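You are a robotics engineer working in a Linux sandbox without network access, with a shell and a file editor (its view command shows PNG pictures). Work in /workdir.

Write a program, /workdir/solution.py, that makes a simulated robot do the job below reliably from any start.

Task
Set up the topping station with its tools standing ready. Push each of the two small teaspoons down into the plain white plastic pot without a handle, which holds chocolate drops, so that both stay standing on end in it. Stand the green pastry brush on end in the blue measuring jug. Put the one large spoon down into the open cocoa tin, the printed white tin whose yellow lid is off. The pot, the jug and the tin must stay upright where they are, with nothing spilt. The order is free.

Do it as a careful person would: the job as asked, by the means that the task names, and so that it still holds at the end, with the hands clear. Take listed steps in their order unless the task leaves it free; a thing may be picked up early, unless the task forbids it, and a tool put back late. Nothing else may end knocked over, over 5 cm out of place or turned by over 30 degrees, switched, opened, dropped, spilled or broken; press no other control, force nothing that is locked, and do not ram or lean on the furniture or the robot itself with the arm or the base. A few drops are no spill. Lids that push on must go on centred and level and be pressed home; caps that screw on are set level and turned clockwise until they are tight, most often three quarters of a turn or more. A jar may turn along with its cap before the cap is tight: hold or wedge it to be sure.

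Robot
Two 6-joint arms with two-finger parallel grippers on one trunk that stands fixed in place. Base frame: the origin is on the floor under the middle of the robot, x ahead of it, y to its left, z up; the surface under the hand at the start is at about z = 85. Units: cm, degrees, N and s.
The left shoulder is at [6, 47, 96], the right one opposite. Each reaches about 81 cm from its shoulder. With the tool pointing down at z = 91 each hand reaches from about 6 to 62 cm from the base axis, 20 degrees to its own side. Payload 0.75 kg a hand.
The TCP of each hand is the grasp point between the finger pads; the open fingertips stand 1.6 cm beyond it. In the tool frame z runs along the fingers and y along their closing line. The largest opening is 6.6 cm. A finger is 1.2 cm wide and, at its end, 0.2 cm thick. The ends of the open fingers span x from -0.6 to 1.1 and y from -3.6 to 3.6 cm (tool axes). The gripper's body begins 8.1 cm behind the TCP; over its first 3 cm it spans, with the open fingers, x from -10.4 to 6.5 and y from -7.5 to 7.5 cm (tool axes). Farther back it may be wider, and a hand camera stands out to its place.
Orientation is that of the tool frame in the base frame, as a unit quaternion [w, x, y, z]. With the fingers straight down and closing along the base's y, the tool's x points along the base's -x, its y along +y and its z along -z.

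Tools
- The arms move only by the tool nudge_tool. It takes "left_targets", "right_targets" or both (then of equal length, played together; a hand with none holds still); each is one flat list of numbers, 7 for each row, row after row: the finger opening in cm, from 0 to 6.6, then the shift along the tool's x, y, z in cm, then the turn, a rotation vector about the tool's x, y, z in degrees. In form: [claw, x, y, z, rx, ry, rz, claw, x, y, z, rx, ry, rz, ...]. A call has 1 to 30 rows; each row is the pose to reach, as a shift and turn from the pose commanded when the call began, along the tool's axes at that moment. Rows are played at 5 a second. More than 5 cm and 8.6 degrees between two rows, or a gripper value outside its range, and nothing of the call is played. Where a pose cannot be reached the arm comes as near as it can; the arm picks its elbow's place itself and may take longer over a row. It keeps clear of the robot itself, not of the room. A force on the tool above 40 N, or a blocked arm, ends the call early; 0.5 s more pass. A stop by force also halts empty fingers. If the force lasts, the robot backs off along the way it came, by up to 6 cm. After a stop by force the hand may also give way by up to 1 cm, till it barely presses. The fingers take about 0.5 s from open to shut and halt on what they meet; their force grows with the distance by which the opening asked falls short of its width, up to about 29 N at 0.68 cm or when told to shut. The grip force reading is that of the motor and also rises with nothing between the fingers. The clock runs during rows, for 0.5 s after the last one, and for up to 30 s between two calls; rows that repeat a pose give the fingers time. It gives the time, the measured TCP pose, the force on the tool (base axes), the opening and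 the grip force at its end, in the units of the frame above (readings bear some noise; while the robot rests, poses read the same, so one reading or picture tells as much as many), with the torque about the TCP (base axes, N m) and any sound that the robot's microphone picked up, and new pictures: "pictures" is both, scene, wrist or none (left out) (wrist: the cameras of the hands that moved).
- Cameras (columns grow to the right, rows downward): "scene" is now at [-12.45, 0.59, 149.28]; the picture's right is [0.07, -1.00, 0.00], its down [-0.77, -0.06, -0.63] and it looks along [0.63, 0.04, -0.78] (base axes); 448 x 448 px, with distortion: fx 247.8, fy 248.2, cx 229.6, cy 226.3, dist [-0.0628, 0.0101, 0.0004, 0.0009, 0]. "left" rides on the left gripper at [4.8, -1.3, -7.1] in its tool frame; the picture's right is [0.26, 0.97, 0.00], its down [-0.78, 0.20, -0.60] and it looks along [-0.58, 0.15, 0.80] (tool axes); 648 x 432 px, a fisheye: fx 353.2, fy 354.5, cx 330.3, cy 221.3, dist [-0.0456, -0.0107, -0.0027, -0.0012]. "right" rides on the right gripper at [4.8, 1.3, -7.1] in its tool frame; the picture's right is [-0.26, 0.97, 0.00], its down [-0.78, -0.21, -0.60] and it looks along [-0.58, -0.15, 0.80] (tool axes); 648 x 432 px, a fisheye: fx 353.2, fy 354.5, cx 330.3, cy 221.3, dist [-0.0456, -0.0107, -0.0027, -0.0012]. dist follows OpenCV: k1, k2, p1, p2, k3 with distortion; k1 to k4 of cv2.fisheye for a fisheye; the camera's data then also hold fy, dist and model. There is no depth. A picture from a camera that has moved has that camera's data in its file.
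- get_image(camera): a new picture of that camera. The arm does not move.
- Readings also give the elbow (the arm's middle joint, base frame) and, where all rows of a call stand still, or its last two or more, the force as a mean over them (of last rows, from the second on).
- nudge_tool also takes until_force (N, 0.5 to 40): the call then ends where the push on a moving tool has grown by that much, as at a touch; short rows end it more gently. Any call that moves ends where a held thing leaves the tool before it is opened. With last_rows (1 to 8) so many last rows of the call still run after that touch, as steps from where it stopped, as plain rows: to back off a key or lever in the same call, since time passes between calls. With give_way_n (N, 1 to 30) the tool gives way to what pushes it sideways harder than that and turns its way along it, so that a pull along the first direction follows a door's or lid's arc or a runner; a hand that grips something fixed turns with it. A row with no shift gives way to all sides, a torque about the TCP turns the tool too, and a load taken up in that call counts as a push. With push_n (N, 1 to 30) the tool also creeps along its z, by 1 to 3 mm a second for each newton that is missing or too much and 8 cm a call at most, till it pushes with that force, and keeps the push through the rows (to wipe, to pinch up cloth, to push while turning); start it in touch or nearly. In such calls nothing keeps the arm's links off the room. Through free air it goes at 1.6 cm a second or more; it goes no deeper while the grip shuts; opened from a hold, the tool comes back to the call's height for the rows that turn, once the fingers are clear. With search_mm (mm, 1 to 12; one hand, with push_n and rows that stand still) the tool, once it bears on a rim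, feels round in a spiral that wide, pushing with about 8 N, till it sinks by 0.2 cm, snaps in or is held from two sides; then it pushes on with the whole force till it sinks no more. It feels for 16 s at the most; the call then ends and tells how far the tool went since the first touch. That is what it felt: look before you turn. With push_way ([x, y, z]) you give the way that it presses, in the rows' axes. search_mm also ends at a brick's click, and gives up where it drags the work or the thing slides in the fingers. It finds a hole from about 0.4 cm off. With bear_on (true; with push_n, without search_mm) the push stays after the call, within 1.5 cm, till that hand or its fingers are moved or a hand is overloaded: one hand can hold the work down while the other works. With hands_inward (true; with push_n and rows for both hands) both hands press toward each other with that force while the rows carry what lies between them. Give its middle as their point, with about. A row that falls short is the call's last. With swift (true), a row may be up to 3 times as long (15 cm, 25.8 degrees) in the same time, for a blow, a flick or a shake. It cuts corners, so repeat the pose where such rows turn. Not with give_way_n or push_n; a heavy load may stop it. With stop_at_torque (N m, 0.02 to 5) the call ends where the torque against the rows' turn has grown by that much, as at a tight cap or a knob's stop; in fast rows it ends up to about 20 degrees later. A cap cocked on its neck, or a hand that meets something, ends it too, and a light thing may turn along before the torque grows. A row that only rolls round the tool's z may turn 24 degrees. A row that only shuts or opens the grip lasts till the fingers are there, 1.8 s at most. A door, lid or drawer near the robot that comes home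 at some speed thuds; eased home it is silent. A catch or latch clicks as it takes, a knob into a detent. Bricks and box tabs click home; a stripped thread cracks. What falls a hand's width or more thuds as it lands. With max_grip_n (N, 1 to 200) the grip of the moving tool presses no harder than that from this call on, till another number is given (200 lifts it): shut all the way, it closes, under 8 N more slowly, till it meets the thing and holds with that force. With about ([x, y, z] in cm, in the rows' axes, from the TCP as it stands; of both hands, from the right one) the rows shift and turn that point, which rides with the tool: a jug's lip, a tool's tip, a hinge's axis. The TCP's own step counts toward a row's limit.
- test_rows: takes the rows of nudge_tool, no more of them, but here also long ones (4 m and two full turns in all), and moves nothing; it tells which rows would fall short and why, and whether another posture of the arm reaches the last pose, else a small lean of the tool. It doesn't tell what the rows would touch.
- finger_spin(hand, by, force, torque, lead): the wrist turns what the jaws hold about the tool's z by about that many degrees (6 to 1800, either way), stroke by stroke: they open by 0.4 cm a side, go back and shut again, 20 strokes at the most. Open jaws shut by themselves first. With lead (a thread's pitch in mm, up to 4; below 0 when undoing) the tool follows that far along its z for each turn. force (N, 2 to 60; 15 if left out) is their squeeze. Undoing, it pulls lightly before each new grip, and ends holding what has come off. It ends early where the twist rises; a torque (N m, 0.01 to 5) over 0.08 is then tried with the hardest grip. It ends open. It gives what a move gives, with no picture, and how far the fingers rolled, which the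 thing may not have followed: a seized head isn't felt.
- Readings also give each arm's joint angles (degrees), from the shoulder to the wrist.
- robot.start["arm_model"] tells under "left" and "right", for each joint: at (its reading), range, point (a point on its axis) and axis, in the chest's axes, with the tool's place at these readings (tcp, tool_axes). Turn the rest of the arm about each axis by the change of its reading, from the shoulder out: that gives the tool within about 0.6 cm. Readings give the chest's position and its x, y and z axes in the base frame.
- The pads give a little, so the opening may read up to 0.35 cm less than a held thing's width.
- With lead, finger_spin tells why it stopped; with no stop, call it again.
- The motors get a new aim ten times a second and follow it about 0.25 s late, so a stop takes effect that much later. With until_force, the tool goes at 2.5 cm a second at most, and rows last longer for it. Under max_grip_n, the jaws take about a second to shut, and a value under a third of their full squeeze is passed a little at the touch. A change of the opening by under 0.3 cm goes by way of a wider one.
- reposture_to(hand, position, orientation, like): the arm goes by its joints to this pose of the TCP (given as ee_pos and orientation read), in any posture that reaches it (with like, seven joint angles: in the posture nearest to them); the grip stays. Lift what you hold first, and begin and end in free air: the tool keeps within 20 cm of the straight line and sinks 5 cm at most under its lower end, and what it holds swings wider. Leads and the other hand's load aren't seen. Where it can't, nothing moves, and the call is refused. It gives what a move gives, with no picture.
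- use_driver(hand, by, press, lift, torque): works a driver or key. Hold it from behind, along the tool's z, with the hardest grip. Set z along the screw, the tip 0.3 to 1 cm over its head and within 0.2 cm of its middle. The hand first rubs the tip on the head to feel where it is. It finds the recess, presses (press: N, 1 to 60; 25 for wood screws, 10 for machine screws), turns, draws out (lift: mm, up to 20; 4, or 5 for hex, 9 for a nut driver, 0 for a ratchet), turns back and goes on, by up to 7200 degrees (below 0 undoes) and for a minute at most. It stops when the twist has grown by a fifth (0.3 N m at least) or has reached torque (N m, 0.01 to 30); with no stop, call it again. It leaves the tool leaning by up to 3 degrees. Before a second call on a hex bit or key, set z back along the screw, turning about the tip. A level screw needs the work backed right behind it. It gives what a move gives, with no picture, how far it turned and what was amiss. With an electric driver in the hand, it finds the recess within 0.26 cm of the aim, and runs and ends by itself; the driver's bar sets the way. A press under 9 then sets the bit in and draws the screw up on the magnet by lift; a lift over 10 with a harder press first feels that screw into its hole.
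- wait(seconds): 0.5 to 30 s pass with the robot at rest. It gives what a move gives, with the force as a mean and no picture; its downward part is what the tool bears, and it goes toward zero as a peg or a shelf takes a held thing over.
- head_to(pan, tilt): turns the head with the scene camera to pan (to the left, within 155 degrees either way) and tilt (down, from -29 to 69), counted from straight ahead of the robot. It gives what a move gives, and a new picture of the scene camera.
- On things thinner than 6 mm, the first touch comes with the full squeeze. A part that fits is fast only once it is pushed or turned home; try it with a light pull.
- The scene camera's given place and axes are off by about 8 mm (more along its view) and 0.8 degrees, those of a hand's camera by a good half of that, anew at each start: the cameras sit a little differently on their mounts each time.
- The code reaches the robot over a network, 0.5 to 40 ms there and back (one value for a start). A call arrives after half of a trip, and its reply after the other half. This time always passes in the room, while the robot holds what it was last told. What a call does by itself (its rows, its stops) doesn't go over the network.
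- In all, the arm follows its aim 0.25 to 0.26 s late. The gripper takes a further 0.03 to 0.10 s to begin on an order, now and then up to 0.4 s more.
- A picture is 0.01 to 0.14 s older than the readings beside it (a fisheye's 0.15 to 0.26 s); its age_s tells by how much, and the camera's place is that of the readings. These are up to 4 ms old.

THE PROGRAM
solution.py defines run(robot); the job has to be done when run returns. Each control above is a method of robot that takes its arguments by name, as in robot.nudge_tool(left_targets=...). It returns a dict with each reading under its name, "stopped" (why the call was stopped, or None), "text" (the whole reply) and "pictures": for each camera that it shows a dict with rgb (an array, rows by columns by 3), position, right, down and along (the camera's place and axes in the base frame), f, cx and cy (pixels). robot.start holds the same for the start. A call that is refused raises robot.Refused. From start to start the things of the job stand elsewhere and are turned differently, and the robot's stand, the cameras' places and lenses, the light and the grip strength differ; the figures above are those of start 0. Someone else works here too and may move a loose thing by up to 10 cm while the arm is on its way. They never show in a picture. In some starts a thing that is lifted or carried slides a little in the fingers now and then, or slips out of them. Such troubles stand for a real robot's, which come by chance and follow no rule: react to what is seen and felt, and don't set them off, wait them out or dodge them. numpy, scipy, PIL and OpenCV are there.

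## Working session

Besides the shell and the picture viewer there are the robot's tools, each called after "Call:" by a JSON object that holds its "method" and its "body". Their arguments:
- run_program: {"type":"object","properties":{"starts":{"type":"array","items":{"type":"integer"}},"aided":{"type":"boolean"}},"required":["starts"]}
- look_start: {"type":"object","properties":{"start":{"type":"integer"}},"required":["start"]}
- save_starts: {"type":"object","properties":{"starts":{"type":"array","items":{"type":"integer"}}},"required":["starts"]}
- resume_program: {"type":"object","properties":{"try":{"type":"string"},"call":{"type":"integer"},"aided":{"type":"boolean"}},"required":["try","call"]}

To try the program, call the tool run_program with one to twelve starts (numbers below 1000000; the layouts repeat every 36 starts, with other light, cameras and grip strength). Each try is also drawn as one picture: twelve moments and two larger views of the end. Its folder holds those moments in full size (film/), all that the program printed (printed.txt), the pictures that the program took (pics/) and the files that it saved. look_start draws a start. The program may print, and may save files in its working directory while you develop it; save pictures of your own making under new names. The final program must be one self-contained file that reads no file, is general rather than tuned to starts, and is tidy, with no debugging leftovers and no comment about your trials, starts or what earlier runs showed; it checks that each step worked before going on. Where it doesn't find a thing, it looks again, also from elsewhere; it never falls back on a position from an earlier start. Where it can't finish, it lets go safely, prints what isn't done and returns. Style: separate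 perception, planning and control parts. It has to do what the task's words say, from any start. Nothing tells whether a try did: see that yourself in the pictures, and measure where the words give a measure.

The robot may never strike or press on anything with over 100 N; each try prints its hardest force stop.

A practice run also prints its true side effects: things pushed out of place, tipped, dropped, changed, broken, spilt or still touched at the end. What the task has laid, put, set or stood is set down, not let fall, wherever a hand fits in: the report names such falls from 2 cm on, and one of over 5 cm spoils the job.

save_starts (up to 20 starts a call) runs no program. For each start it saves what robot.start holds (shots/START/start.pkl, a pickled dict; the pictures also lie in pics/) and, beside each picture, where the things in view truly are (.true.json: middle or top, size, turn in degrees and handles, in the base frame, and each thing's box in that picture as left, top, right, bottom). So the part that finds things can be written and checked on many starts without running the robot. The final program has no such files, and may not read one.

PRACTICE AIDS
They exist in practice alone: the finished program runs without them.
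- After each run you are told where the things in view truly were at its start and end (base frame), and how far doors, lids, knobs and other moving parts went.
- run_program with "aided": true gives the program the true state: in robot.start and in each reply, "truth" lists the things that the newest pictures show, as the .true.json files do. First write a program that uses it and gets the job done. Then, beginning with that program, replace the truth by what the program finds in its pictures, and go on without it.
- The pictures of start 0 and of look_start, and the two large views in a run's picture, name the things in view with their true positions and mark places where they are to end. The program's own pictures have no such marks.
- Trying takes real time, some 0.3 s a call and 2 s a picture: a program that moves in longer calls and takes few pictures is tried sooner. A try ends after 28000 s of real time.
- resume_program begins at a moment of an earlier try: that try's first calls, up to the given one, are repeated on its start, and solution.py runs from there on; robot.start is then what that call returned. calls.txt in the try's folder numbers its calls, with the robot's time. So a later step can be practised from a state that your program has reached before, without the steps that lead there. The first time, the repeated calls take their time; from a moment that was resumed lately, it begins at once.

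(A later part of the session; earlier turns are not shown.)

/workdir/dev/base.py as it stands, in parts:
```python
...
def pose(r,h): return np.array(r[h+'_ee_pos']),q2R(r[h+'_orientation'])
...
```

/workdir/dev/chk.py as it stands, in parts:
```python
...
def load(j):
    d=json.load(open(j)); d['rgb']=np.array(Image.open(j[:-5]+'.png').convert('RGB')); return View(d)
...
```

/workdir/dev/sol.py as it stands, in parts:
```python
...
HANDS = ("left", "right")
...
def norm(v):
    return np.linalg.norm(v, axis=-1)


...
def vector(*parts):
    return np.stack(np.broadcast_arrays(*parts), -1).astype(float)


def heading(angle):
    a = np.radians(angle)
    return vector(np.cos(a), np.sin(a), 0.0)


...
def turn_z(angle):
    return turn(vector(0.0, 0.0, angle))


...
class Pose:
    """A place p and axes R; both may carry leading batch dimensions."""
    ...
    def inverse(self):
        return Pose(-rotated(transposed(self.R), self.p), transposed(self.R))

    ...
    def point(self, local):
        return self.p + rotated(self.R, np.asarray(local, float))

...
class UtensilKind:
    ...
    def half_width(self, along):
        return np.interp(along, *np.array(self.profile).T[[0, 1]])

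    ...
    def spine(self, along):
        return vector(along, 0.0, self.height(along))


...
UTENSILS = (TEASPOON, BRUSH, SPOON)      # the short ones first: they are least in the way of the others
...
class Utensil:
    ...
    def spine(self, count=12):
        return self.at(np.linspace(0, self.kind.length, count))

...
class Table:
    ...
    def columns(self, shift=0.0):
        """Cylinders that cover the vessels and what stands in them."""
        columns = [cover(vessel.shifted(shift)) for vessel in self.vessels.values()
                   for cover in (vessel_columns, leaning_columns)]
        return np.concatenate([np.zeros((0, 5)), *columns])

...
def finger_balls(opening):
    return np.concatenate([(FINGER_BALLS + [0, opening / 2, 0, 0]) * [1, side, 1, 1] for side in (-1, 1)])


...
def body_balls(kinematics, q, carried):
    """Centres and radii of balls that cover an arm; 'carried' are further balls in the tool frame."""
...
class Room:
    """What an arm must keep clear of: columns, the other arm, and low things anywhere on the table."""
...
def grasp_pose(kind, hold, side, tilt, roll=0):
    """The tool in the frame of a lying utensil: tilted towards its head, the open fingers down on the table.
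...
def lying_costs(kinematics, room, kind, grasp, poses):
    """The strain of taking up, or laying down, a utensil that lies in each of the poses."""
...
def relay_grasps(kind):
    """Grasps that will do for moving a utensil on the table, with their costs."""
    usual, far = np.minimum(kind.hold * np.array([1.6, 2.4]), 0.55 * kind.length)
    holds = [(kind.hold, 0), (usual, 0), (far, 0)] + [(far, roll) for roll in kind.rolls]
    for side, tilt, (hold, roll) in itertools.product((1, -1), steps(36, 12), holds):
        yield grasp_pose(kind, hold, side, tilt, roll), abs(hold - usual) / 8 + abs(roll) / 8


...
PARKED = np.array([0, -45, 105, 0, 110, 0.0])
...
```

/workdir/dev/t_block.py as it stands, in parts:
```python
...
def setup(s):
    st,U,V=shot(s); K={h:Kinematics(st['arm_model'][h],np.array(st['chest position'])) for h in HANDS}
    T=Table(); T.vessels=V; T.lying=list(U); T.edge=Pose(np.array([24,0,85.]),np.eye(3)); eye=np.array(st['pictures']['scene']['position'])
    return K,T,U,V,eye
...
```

```bash
cd /workdir/dev; cat > t_rake.py <<'EOF'
from t_block import *
import sol
def cases(s,n):
    K,T,U,V,eye=setup(s); rng=np.random.default_rng(s)
    for u in U:
        for _ in range(n):
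            d=heading(rng.uniform(0,360))*rng.uniform(4,10); R=turn_z(rng.uniform(-15,15)); m=u.middle*[1,1,0]
            w=Utensil(u.kind,Pose(m+d-R@m,R)@u.pose); sp=w.spine(20); hw=u.kind.half_width(np.linspace(0,u.kind.length,20))
            gap=min((norm((sp-v.foot)[:,:2])-v.kind.rim_radius-hw).min() for v in V.values())
            if gap<0.4 or sp[:,0].min()<23: continue
            yield K,T,V,w,gap
def rooms(K,T): return {h:Room(T.columns(),body_balls(K[o],PARKED,finger_balls(6.6))) for h,o in zip(HANDS,HANDS[::-1])}
def one(s):
    out=[]
    for K,T,V,w,gap in cases(s,40):
        c=0
        if gap<7:
            R=rooms(K,T)
            c=next((x for h in HANDS for g,_ in relay_grasps(w.kind) if np.isfinite(x:=lying_costs(K[h],R[h],w.kind,g,w.pose[None])[0])),np.inf)
        out.append((s,w.kind.name,c,w.pose.p,w.pose.R))
    return out
if __name__=='__main__':
    with Pool(2) as p: X=[x for o in p.map(one,range(36)) for x in o]
    pickle.dump(X,open('disp.pkl','wb'))
    for k in ('teaspoon','spoon','brush'):
        c=np.array([x[2] for x in X if x[1]==k]); print(k,len(c),'none',np.sum(~np.isfinite(c)))
EOF
time OMP_NUM_THREADS=1 timeout 300 python3 t_rake.py
cat > t_rake2.py <<'EOF'
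from t_rake import *
def rake_pose(kind,hold,yaw,side,tilt,gap):
    return Pose(vector(hold,0,0),turn_z(yaw))@grasp_pose(kind,kind.half_width(hold)+gap,side,tilt)
def one(x):
    s,nm,c,p,R=x; K,T,U,V,eye=setup(s); w=Utensil({k.name:k for k in UTENSILS}[nm],Pose(p,R)); k=w.kind; R=rooms(K,T)
    near=min(V.values(),key=lambda v:norm((w.spine()-v.foot)[:,:2]).min()); l=w.pose.inverse().point(near.foot); o=f'{s} {nm[:3]} {near.kind.name} at {l[:2].round(1)}'
    for gap in (1.4,0.6,-0.3):
        B=min((float(lying_costs(K[h],R[h],k,rake_pose(k,hold,yaw,sd,t,gap),w.pose[None])[0].round(1)),h[0],hold,yaw,sd,t) for h in HANDS for hold in (2.5,4,5.5,7,8.5,10) for yaw in (90,-90) for sd in (1,-1) for t in (24,36,48))
        o+=f' | {B if B[0]<99 else None}'
    return o
if __name__=='__main__':
    X=[x for x in pickle.load(open('disp.pkl','rb')) if x[2]>99]
    X.append((31,'teaspoon',99,np.array([52.1,-13,85])-7*heading(88),turn_z(88)))
    with Pool(2) as p:
        for o in p.imap(one,X): print(o)
EOF
time OMP_NUM_THREADS=1 timeout 250 python3 t_rake2.py
```

```text
teaspoon 2359 none 15
spoon 1220 none 1
brush 1067 none 1
2 tea tin at [-4.  -4.3] | (3.5, 'l', 10, 90, 1, 48) | (2.3, 'l', 10, 90, 1, 48) | (1.2, 'l', 10, 90, 1, 48)
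2 spo tin at [8.2 5.7] | (4.8, 'l', 2.5, 90, 1, 48) | (3.4, 'l', 2.5, 90, 1, 48) | (2.0, 'l', 2.5, 90, 1, 48)
4 tea tin at [-5.6  0.5] | None | None | (4.2, 'l', 7, 90, -1, 36)
4 bru jug at [4.6 8.1] | None | (4.9, 'l', 5.5, 90, -1, 48) | (2.9, 'l', 5.5, 90, -1, 48)
14 tea pot at [5.5 6.1] | None | None | (4.7, 'r', 5.5, 90, -1, 48)
14 tea pot at [6.4 7.2] | None | (4.4, 'l', 2.5, 90, -1, 48) | (2.3, 'l', 2.5, 90, -1, 48)
15 tea tin at [-7.1 -1.3] | (0.5, 'l', 8.5, 90, -1, 36) | (0.1, 'l', 8.5, 90, -1, 36) | (0.0, 'l', 8.5, 90, -1, 36)
15 tea pot at [12.7  8.6] | (0.1, 'l', 4, 90, 1, 48) | (0.0, 'l', 2.5, 90, 1, 48) | (0.0, 'l', 2.5, 90, 1, 48)
19 tea pot at [ 6.4 -6. ] | None | None | (9.6, 'r', 2.5, -90, -1, 24)
20 tea tin at [20.  -0.6] | (1.6, 'r', 5.5, -90, -1, 36) | (0.6, 'r', 5.5, -90, -1, 36) | (0.0, 'r', 5.5, -90, -1, 36)
24 tea tin at [19.5  1.7] | (5.4, 'r', 7, -90, 1, 48) | (3.5, 'r', 7, -90, 1, 48) | (1.8, 'r', 7, -90, -1, 48)
30 tea pot at [ 9.5 -7.2] | (2.1, 'r', 2.5, -90, -1, 48) | (1.1, 'r', 2.5, -90, -1, 48) | (0.3, 'r', 2.5, -90, -1, 48)
30 tea pot at [ 7.6 -7.8] | (3.5, 'r', 2.5, -90, -1, 48) | (1.9, 'r', 2.5, -90, -1, 48) | (0.7, 'r', 2.5, -90, -1, 48)
31 tea pot at [ 6.4 -7.7] | (5.6, 'r', 7, -90, -1, 36) | (3.4, 'r', 7, -90, -1, 36) | (1.6, 'r', 7, -90, -1, 36)
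31 tea pot at [ 7.2 -7.8] | (4.0, 'r', 2.5, -90, -1, 48) | (2.3, 'r', 2.5, -90, -1, 48) | (0.9, 'r', 2.5, -90, -1, 48)
31 tea pot at [ 6.6 -6. ] | None | None | (4.9, 'r', 2.5, -90, -1, 48)
34 tea pot at [4.8 8.2] | (5.1, 'l', 2.5, 90, 1, 48) | (2.9, 'l', 2.5, 90, 1, 48) | (1.1, 'l', 2.5, 90, 1, 48)
31 tea pot at [ 8.4 -6.7] | (4.9, 'r', 2.5, -90, 1, 48) | (3.2, 'r', 2.5, -90, -1, 48) | (1.7, 'r', 2.5, -90, -1, 48)
real	0m11.533s
user	0m20.059s
sys	0m0.107s

real	0m3.344s
user	0m6.143s
sys	0m0.056s
```

```bash
cd /workdir; wc -l src/*.py solution.py; cat src/21_plan.py
```

```text
   247 src/00_head.py
   265 src/10_view.py
   108 src/11_flat.py
   137 src/12_vessel.py
   136 src/13_held.py
   163 src/14_table.py
   179 src/20_arm.py
   248 src/21_plan.py
   231 src/30_control.py
   524 src/40_job.py
  2238 solution.py
  4476 total


# ======================================================================================
# Planning: grasps, standing places and viewpoints
# ======================================================================================

HOVER = 5.5
LOW = 2.6
LIFT = 11.0
OVER_RIM = 4.5
RELEASE = 1.3
RELAY_COST = 4.0


@dataclass
class Setting:
    """Each hand's kinematics and its room with the other arm parked, and the place of the scene camera."""
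    arms: dict
    rooms: dict
    eye: np.ndarray


def grasp_pose(kind, hold, side, tilt, roll=0):
    """The tool in the frame of a lying utensil: tilted towards its head, the open fingers down on the table.

    With side 1 the camera is on the side of the head, with -1 on that of the handle's end.
    """
    R = turn(vector(roll, 0, 0)) @ turn_y(180 - tilt) @ turn_z(90 + 90 * side)
    tips = fingertips(kind.opening) @ R.T
    return Pose(vector(hold - tips[:, 0].mean(), -tips[:, 1].mean(), -tips[:, 2].min()), R)


def end_in_view(tool):
    """How far the handle's end lies inside the hand camera's view, for a tool in a utensil's frame."""
    return 2.4 - tool.inverse().p[0]


def hold_of(grasp):
    """How far from the handle's end a grasp has the fingertips."""
    return grasp.point((np.mean(FINGERTIP_X), 0, FINGERTIP_Z))[0]


def approach(kind, grasp, height):
    """The tool over a grasp. For one near the handle's end it is drawn back so far that its camera sees that."""
    over = grasp.shifted(UP * height)
    return over.shifted([np.clip(end_in_view(over), -5, 0) * (hold_of(grasp) < 1.2 * kind.hold), 0, 0])


def way_costs(kinematics, tools, clearances):
    """The strain of going through each row of tool poses. The clearances are shares of the comfortable ones."""
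    q, ease = kinematics.solve(tools)
    costs = strain(ease.min(-1)) + strain(2 - np.abs(np.diff(q, axis=1)).max((1, 2)) / 30)
    able = np.isfinite(costs)
    if able.any():
        costs[able] += 1.5 * sum(strain(share.min(-1)) for share in clearances(q[able]))
    return costs


def lying_costs(kinematics, room, kind, grasp, poses):
    """The strain of taking up, or laying down, a utensil that lies in each of the poses."""
    def clearances(q):
        return [(room.clearance(*body_balls(kinematics, q, finger_balls(kind.opening)), 0) - 0.3) / 3.7]

    way = [approach(kind, grasp, HOVER), approach(kind, grasp, LOW), grasp,
           grasp.shifted(UP * HOVER), grasp.shifted(UP * LIFT)]
    return way_costs(kinematics, poses[:, None] @ Pose(np.array([one.p for one in way]), grasp.R), clearances)


def standing_poses(kind, vessel):
    """Poses of a utensil with its tip on the vessel's floor, and the ways in which they lean.

    It stands off the middle and leans outwards, so that it comes to rest on the nearest rim, nearly upright.
    """
    facing, side, lean = grid(np.arange(0, 360, 8), np.arange(0, 360, 30), kind.leans).T
    out = heading(facing + side)
    chord = angle_between(kind.spine(kind.length) - kind.spine(0), (1, 0, 0))
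    R = turn(np.cross(UP, out) * lean[:, None]) @ turn_z(facing) @ turn_y(90 + chord)
    aside = kind.aside * (1 - 0.2 * np.abs(np.sin(np.radians(side))))
    tips = vessel.foot + out * aside[:, None] + UP * vessel.kind.floor
    return Pose(tips - rotated(R, kind.spine(kind.length)), R), out


def entry_shift(vessel, tip):
    """From where a tip stands in a vessel to where it waits before it goes in: over the mouth, near its middle."""
    return (vessel.foot - tip) * [0.7, 0.7, 0] + UP * (vessel.kind.height + OVER_RIM)


def is_last(kind, vessel):
    """Whether the next utensil of a kind is the last one for the vessel."""
    return len(vessel.holds) + 1 >= kind.count


def standing_costs(kinematics, room, load, vessel, eye):
    """Poses in the vessel for a held utensil, and their costs.

    It should rather lean away from the hand, the more so if another is to follow.
    The hand should not hide it from the eye.
    """
    kind = load.kind
    poses, out = standing_poses(kind, vessel)
    tools = poses @ load.pose.inverse()
    off = np.abs(wrapped(bearing(out) - bearing(tools.R[..., 2])))
    costs = (off / 200) ** 2 + (0 if is_last(kind, vessel) else 2) * (off > 70)
    costs += kind.topples * np.sum(out * poses.R[:, :, 1], -1) ** 2
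    standing = [other.shifted(vessel.foot) for other in vessel.holds]
    for other in standing:
        apart = norm(poses.points(kind.spine(np.array([2, kind.head])))[..., None, :2] - other.spine()[:, :2])
        costs += strain((apart.min((1, 2)) - 1.8) / 2.0)
    handles = [(*point[:2], 0.9, point[2] - 1, point[2] + 0.5) for other in standing for point in other.spine()]
    narrows, around = np.reshape([*vessel_columns(vessel)[1:], *handles], (-1, 5)), room.without(vessel)
    fingers = finger_balls(2 * kind.half_width(kind.hold) + RELEASE)

    def clearances(q):
        centres, radii = body_balls(kinematics, q, fingers)
        walls, others = wall_gaps(vessel, centres) - radii, column_gaps(narrows, centres) - radii
        return [(walls[..., :len(fingers)].min(-1) + 1.0) / 1.4, (walls[..., len(fingers):].min(-1) - 0.2) / 1.8,
                (others.min(-1) + 0.2) / 1.8, (around.clearance(centres, radii, TABLE + 1) - 0.8) / 3.2]

    shifts = entry_shift(vessel, poses.point(kind.spine(kind.length)))
    costs += way_costs(kinematics, tools[:, None].shifted(shifts[:, None] * np.linspace(0, 1, 4)[:, None]), clearances)
    entries = tools.shifted(shifts)
    gaps = sight_gaps(*body_balls(kinematics, kinematics.solve(entries)[0], fingers), eye, entries.points(load.front()))
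    return poses, costs + 1.5 * (1 - np.clip(gaps / 3, 0, 1)).mean(-1)


def standing_ways(setting, kind, vessel):
    """The hands and grasps with which a utensil might be stood up, each with the least cost of that."""
    for hand, side, tilt in itertools.product(HANDS, (1, -1), kind.tilts):
        grasp = grasp_pose(kind, kind.hold, side, tilt)
        load = Utensil(kind, grasp.inverse())
        yield hand, grasp, standing_costs(setting.arms[hand], setting.rooms[hand], load, vessel, setting.eye)[1].min()


def plan_stand(setting, hand, room, load, vessel, near):
    """The best pose in the vessel for a held utensil, or None.

    It should leave room for the next of its kind, and the tool should rather stay near the given pose.
    """
    kind = load.kind
    poses, costs = standing_costs(setting.arms[hand], room, load, vessel, setting.eye)
    if near is not None:
        costs += (norm(rotvec_of(near.R.T @ poses.R @ load.pose.R.T)) / 10) ** 2

    def total(index):
        if is_last(kind, vessel):
            return costs[index]
        filled = replace(vessel, holds=(Utensil(kind, poses[index].shifted(-vessel.foot)),))
        return costs[index] + min(15, *(cost for _, _, cost in standing_ways(setting, kind, filled)))

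    choices = peaks(np.c_[poses.p[:, :2], np.arange(len(costs))], -costs, 1.8, 3 if near else 9)
    return poses[min((int(choice[2]) for choice in choices), key=total)] if choices else None


def plan_showing(kinematics, room, load, entry, views, tried):
    """A tool pose at or near the entry in which all views see the held utensil's head, unlike the tried poses."""
    kind, ahead = load.kind, unit(entry.R[:, 2] * [1, 1, 0])
    axes = np.array([ahead, np.cross(UP, ahead), UP])
    rows = grid((0, -4, -8), (0, -4, 4), (0, 3, 7), (0, 10, 20, 30, 40), (0, -12, 12, -24, 24))
    R = turn_z(rows[:, 4]) @ turn(rows[:, 3:4] * axes[1]) @ entry.R
    tools = Pose(entry.point(load.tip) + rows[:, :3] @ axes - rotated(R, load.tip), R)
    q, ease = kinematics.solve(tools)
    fingers = finger_balls(2 * kind.half_width(kind.hold))
    clearance = room.clearance(*body_balls(kinematics, q, np.concatenate([fingers, utensil_balls(kind, load.pose)])))
    costs = strain(ease + 0.2) + 3 * np.maximum(min(clearance[0], 3) - clearance, 0)
    costs += norm((q - q[0]) * [2, 1, 1, 0.7, 1, 0.7]) / 25 + norm(rows[:, :3]) / 10
    points = tools.points(load.front())
    for view in views:
        gaps = sight_gaps(*body_balls(kinematics, q, fingers), view.pose.p, points)
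        free = cv2.erode(view.free, np.ones((15, 15)))[view.pixels(points)]
        costs += 8 * (1 - np.clip(gaps / 4, 0, 1) * free).mean(-1)
    for pose in tried:
        costs += 6 * np.maximum(1 - norm(points - pose.points(load.front())).mean(-1) / 6, 0)
    return tools[np.argmin(costs)]


@dataclass
class Plan:
    """Which hand takes a utensil and how. With 'relay' it first lays it down there, to take it anew."""
    cost: float
    hand: str
    grasp: Pose
    relay: Pose = None

    def likeness(self, other):
        return (self.hand == other.hand) / (1 + norm(rotvec_of(self.grasp.R.T @ other.grasp.R)) / 20)


def relay_grasps(kind):
    """Grasps that will do for moving a utensil on the table, with their costs."""
    usual, far = np.minimum(kind.hold * np.array([1.6, 2.4]), 0.55 * kind.length)
    holds = [(kind.hold, 0), (usual, 0), (far, 0)] + [(far, roll) for roll in kind.rolls]
    for side, tilt, (hold, roll) in itertools.product((1, -1), steps(36, 12), holds):
        yield grasp_pose(kind, hold, side, tilt, roll), abs(hold - usual) / 8 + abs(roll) / 8


def plan_pick(setting, utensil, vessel, bare_poses, dislike):
    """The easiest way to get a lying utensil into its vessel, or None. 'dislike' adds a cost to each plan."""
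    kind = utensil.kind
    ways = list(standing_ways(setting, kind, vessel))

    def lying(hand, grasp, poses):
        costs = lying_costs(setting.arms[hand], setting.rooms[hand], kind, grasp, poses)
        return costs + angle_between(grasp.R[:, 2], -UP) / 100

    def rank(plan):
        return plan.cost + dislike(plan)

    plans = [Plan(lying(hand, grasp, utensil.pose[None])[0] + stand, hand, grasp) for hand, grasp, stand in ways]
    if min(map(rank, plans)) > RELAY_COST + min(stand for _, _, stand in ways) and len(bare_poses.p):
        onward = np.min([lying(hand, grasp, bare_poses) + stand for hand, grasp, stand in ways if stand < np.inf]
                        or [np.inf], 0)
        onward += RELAY_COST + norm(bare_poses.p - utensil.pose.p) / 100
        picks = [Plan(lying(hand, grasp, utensil.pose[None])[0] + cost, hand, grasp)
                 for hand, (grasp, cost) in itertools.product(HANDS, relay_grasps(kind))]
        for pick in sorted(picks, key=rank)[:10]:
            total = pick.cost + lying(pick.hand, pick.grasp, bare_poses) + onward
            plans.append(replace(pick, cost=total.min(), relay=bare_poses[np.argmin(total)]))
    best = min(plans, key=rank)
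    return best if np.isfinite(best.cost) else None


def repetition(point, eyes, earlier):
    """The cost of looking at a point from much the same side as before."""
    return sum(6 * np.maximum(1 - angle_between(point - eyes, point - eye) / 25, 0) for eye in earlier)


def plan_view(kinematics, room, sight, points, distances, elevations, liking):
    """Joint angles from which a hand's camera sees the points well, or None.

    'sight' is a view of that camera in the tool's frame; 'liking' adds costs for angles and camera places.
    """
    aim = unit(vector(np.mean(FINGERTIP_X) + 1.0, 0, FINGERTIP_Z) - sight.pose.p)
    across = unit(np.cross(aim, (1, 0, 0)))
    rows = grid(np.arange(0, 360, 15), elevations, np.arange(0, 360, 20), distances)
    rays = turn_z(rows[:, 0]) @ turn_y(90 + rows[:, 1]) @ turn_z(rows[:, 2])
    R = rays @ np.array([np.cross(across, aim), across, aim])
    eyes = (points.min(0) + points.max(0)) / 2 - rays[..., 2] * rows[:, 3:]
    tools = Pose(eyes - R @ sight.pose.p, R)
    q, ease = kinematics.solve(tools)
    shown = cv2.erode(sight.free, np.ones((41, 41)))[sight.pixels(tools.inverse().points(points))].mean(-1)
    costs = strain(ease) + 10 * (1 - shown) + liking(q, eyes) + rows[:, 3] / 10
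    few = np.argsort(costs)[:1500]
    lines = points + (eyes[few, None, None] - points) * np.linspace(0.1, 0.9, 12)[:, None, None]
    screens = room.without(room.watched).columns if room.watched else room.columns
    hidden = (np.minimum(column_gaps(screens, lines), ball_gaps(room.other_arm, lines)) < 0.5).any(1).mean(-1)
    clearance = room.clearance(*body_balls(kinematics, q[few], finger_balls(FULL_OPENING)))
    costs = costs[few] + 10 * hidden + strain((clearance - 2) / 4)
    return q[few[np.argmin(costs)]] if np.isfinite(costs.min()) else None
```

```bash
cd /workdir; cat src/30_control.py
```

```text
# ======================================================================================
# Control: moving the soft arms
# ======================================================================================

class Trouble(Exception):
    """A step did not work; the job looks anew and tries again."""


class Moved(Trouble):
    """A vessel no longer stands where the step was planned for."""


class Link:
    """The robot with its newest readings."""

    def __init__(self, robot):
        self.robot = robot
        self.readings = dict(robot.start)

    def call(self, name, **arguments):
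        try:
            reply = getattr(self.robot, name)(**arguments)
        except self.robot.Refused as refusal:
            raise Trouble(f"{name} was refused: {refusal}") from refusal
        self.readings.update(reply)
        return reply

    def picture(self, camera):
        return self.call("get_image", camera=camera)["pictures"][camera]


def subdivided(kinematics, knots, step, swing):
    """Joint knots with more between them, so that the tool goes at most 'step' cm and 'swing' degrees."""
    path = [knots[0]]
    for a, b in zip(knots, knots[1:]):
        t = np.linspace(0, 1, 9)[:, None]
        tools = kinematics.tool(a + (b - a) * t)
        turned = norm(rotvec_of(transposed(tools.R[:-1]) @ tools.R[1:]))
        need = 8 * max(norm(np.diff(tools.p, axis=0)).max() / step, turned.max() / swing, np.abs(b - a).max() / 90)
        path += list(a + (b - a) * np.linspace(0, 1, int(need) + 2)[1:, None])


class Arm:
    """One arm. Each joint trails its command by its friction, which the commands make up for."""

    def __init__(self, link, hand):
        self.link, self.hand = link, hand
        self.kinematics = Kinematics(link.readings["arm_model"][hand], np.array(link.readings["chest position"]))
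        self.ways = np.zeros(6)
        self.command = self.q - self.trail(self.q, self.ways)
        self.claw = FULL_OPENING
        self.load = None        # the held utensil, in the tool frame
        self.width = 0.0        # how wide its handle read when it lay so
        self.grasp = None       # how it was taken from the table
        self.mount_errors = []
        self.sight = self.set_right(View(link.readings["pictures"][hand]))
        self.sight.pose = self.tool.inverse() @ self.sight.pose

    @property
    def q(self):
        return self.kinematics.angles(self.link.readings[self.hand + "_joint angles"])

    @property
    def tool(self):
        return self.kinematics.tool(self.q)

    @property
    def opening(self):
        return self.link.readings[self.hand + "_opening"]

    @property
    def force(self):
        return np.array(self.link.readings[self.hand + "_force"])

    def carried(self):
        """Balls that cover the fingers and what they hold, in the tool frame."""
        fingers = finger_balls(self.opening)
        return np.concatenate([fingers, utensil_balls(self.load.kind, self.load.pose)]) if self.load else fingers

    def balls(self):
        return body_balls(self.kinematics, self.q, self.carried())

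    def trail(self, q, ways):
        """The reading less the command, for joints that last moved in the given ways (1 or -1)."""
        elbow, wrist, tool = self.kinematics.links(q)
        out = heading(q[0])
        load = (elbow - self.kinematics.shoulder + 0.5 * (wrist - elbow) + 0.15 * (tool.p - wrist)) @ out / 30
        middle = np.array([0, 0.2 + 1.0 * load, 0.43, 0, 0.1, 0])
        friction = np.array([0.14, 0.45 + 0.6 * abs(load), 0.33, 0.16, 0.2, 0.25])
        return middle - friction * ways

    def follow(self, knots, step=3.5, learn=True, start=None):
        """Moves through joint knots. With 'start', goes on from that aim, as when pressing on something."""
        before = self.q
        path = subdivided(self.kinematics, [before if start is None else start, *knots], step, 2.1 * step)
        commands, reached = [self.command], path[0].copy()
        moved = np.zeros(6)
        for i, q in enumerate(path[1:], 1):
            ahead = path[min(i + 1, len(path) - 1)] - reached
            ways = np.where(np.abs(ahead) > 0.15, np.sign(ahead), self.ways)
            if (ways != self.ways).any():
                commands.append(reached - self.trail(reached, ways))
            aim = np.where(ways * (q - reached) > 0, q, reached)
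            moved = np.where(ways != self.ways, 0, moved) + np.abs(aim - reached)
            self.ways, reached = ways, aim
            commands.append(reached - self.trail(reached, ways))
        commands = np.clip(commands, self.kinematics.limits[0] + 0.5, self.kinematics.limits[1] - 0.5)
        self.play([*subdivided(self.kinematics, commands, 4.7, 8.2)[1:], commands[-1]])
        if learn:
            miss = self.q - self.command - self.trail(self.q, self.ways)
            self.command = self.command + np.where(moved > 0.25, 0.8, 0.4) * miss

    def play(self, commands, **options):
        """Plays joint commands as rows of the tool."""
        for i in range(0, len(commands), 30):
            chunk = np.array(commands[i:i + 30])
            relative = self.kinematics.tool(self.command).inverse() @ self.kinematics.tool(chunk)
            rows = np.c_[np.full(len(chunk), self.claw), relative.p, rotvec_of(relative.R)]
            reply = self.link.call("nudge_tool", **{self.hand + "_targets": rows.ravel().tolist()}, **options)
            self.command = chunk[-1]
            if reply["stopped"] or np.abs(self.q - self.command).max() > 12:
                self.ways, self.command = np.zeros(6), self.q
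                raise Trouble(f"the {self.hand} arm was stopped: {reply['stopped']}")

    def grip(self, claw, **options):
        self.claw = claw
        self.play([self.command] * 2, **options)

    def let_go(self):
        self.grip(min(self.opening + RELEASE, FULL_OPENING))
        self.load = None

    def holds_something(self):
        return self.load is not None and self.opening > 0.04 and self.link.readings[self.hand + "_grasp_force"] > 4

    def check_load(self):
        if not self.holds_something():
            raise Trouble(f"the {self.load.kind.name} is not in the hand")

    def note_load(self, load):
        self.load, self.width = load, self.opening

    def load_guesses(self):
        """How the utensil may lie in the fingers by now.

        A tapering handle that reads a little thinner or wider has slid. One that reads thin has rolled on its edge.
        """
        load, kind = self.load, self.load.kind
        if kind is BRUSH:
            return [load]
        if self.opening < 0.85 * kind.half_width(kind.hold):
            return [load.rolled(angle) for angle in ((0, 180) if abs(load.pose.R[1, 2]) > 0.7 else (90, -90))]
        taper = kind.half_width(kind.hold - 1) - kind.half_width(kind.hold + 1)
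        slid = (self.opening - self.width) / taper
        return [load.shifted(load.pose.R[:, 0] * slid) if abs(slid) < 3 else load]

    def fingertip_height(self):
        return self.tool.point(fingertips(self.opening))[:, 2].min()

    def line(self, start, goal):
        """Joint knots along a straight line of the tool."""
        swing = rotvec_of(start.R.T @ goal.R)
        t = np.linspace(0, 1, int(norm(goal.p - start.p) / 1.5 + norm(swing) / 4) + 2)[1:, None]
        knots, ease = self.kinematics.solve(Pose(start.p + (goal.p - start.p) * t, start.R @ turn(swing * t)))
        if ease.min() < -0.15 or np.abs(np.diff(np.vstack([self.q, knots]), axis=0)).max() > 60:
            raise Trouble(f"the {self.hand} hand cannot go straight there")
        return knots

    def slide_to(self, goal, step=1.5, within=0.25):
        """Goes straight to a pose through free air and corrects until it is there."""
        for _ in range(3):
            self.follow(self.line(self.tool, goal), step)
            if norm(self.tool.p - goal.p) < within:
                return
        if norm(self.tool.p - goal.p) > 1.5:
            raise Trouble(f"the {self.hand} hand was held up on its way")

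    def rise(self, height):
        """Goes straight up by that height, or by as much of it as the arm reaches."""
        heights = np.linspace(0, height, 12)
        reached = np.minimum.accumulate(self.kinematics.solve(self.tool.shifted(np.outer(heights, UP)))[1]) > -0.15
        if reached[1]:
            self.slide_to(self.tool.shifted(UP * heights[reached][-1]), within=1.0)

    def press(self, way, most, lag=0.45, step=0.3, keep=0.2):
        """Creeps along a way until the hand falls behind by 'lag' cm or stalls with force; eases that to 'keep' cm.

        Tells whether it met something.
        """
        origin = self.tool
        aim, q = origin, self.q
        depths = np.linspace(0, most, int(np.ceil(most / step)) + 1)
        commands, reached = [self.command], 0.0
        for depth in depths[1:]:
            goal = origin.shifted(way * depth)
            knots = self.line(aim, goal)
            self.follow(knots, 1.0, learn=False, start=q)
            aim, q = goal, knots[-1]
            commands.append(self.command)
            before, reached = reached, (self.tool.p - origin.p) @ way
            if depth - reached > lag or (reached - before < 0.3 * step and -self.force @ way > 16):
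                eased = min(reached + keep, depth - step)
                self.play([[np.interp(eased, depths[:len(commands)], joint) for joint in np.transpose(commands)]])
                return True
        return False

    def unload(self):
        """Lifts the hand just so far that it no longer presses down."""
        origin = self.tool
        for height in np.arange(0.25, 1.1, 0.15):
            self.follow(self.line(self.tool, origin.shifted(UP * height)), learn=False)
            if self.tool.p[2] > origin.p[2] + 0.1:
                return

    def view(self):
        return self.set_right(View(self.link.picture(self.hand)))

    def set_right(self, view):
        """Corrects the place of the hand's camera by the fingers in its picture, and masks them."""
        tool = self.tool
        if self.opening > FULL_OPENING - 0.1 and len(self.mount_errors) < 5:
            error = camera_mount_error(view, tool)
            self.mount_errors += [] if error is None else [error]
        if self.mount_errors:
            view.pose = view.pose.shifted(tool.R @ np.median(self.mount_errors, 0))
        for side in (-1, 1):
            view.hide(tool.point(finger_body(side, self.opening)), 5 if self.mount_errors else 20)
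        return view
```

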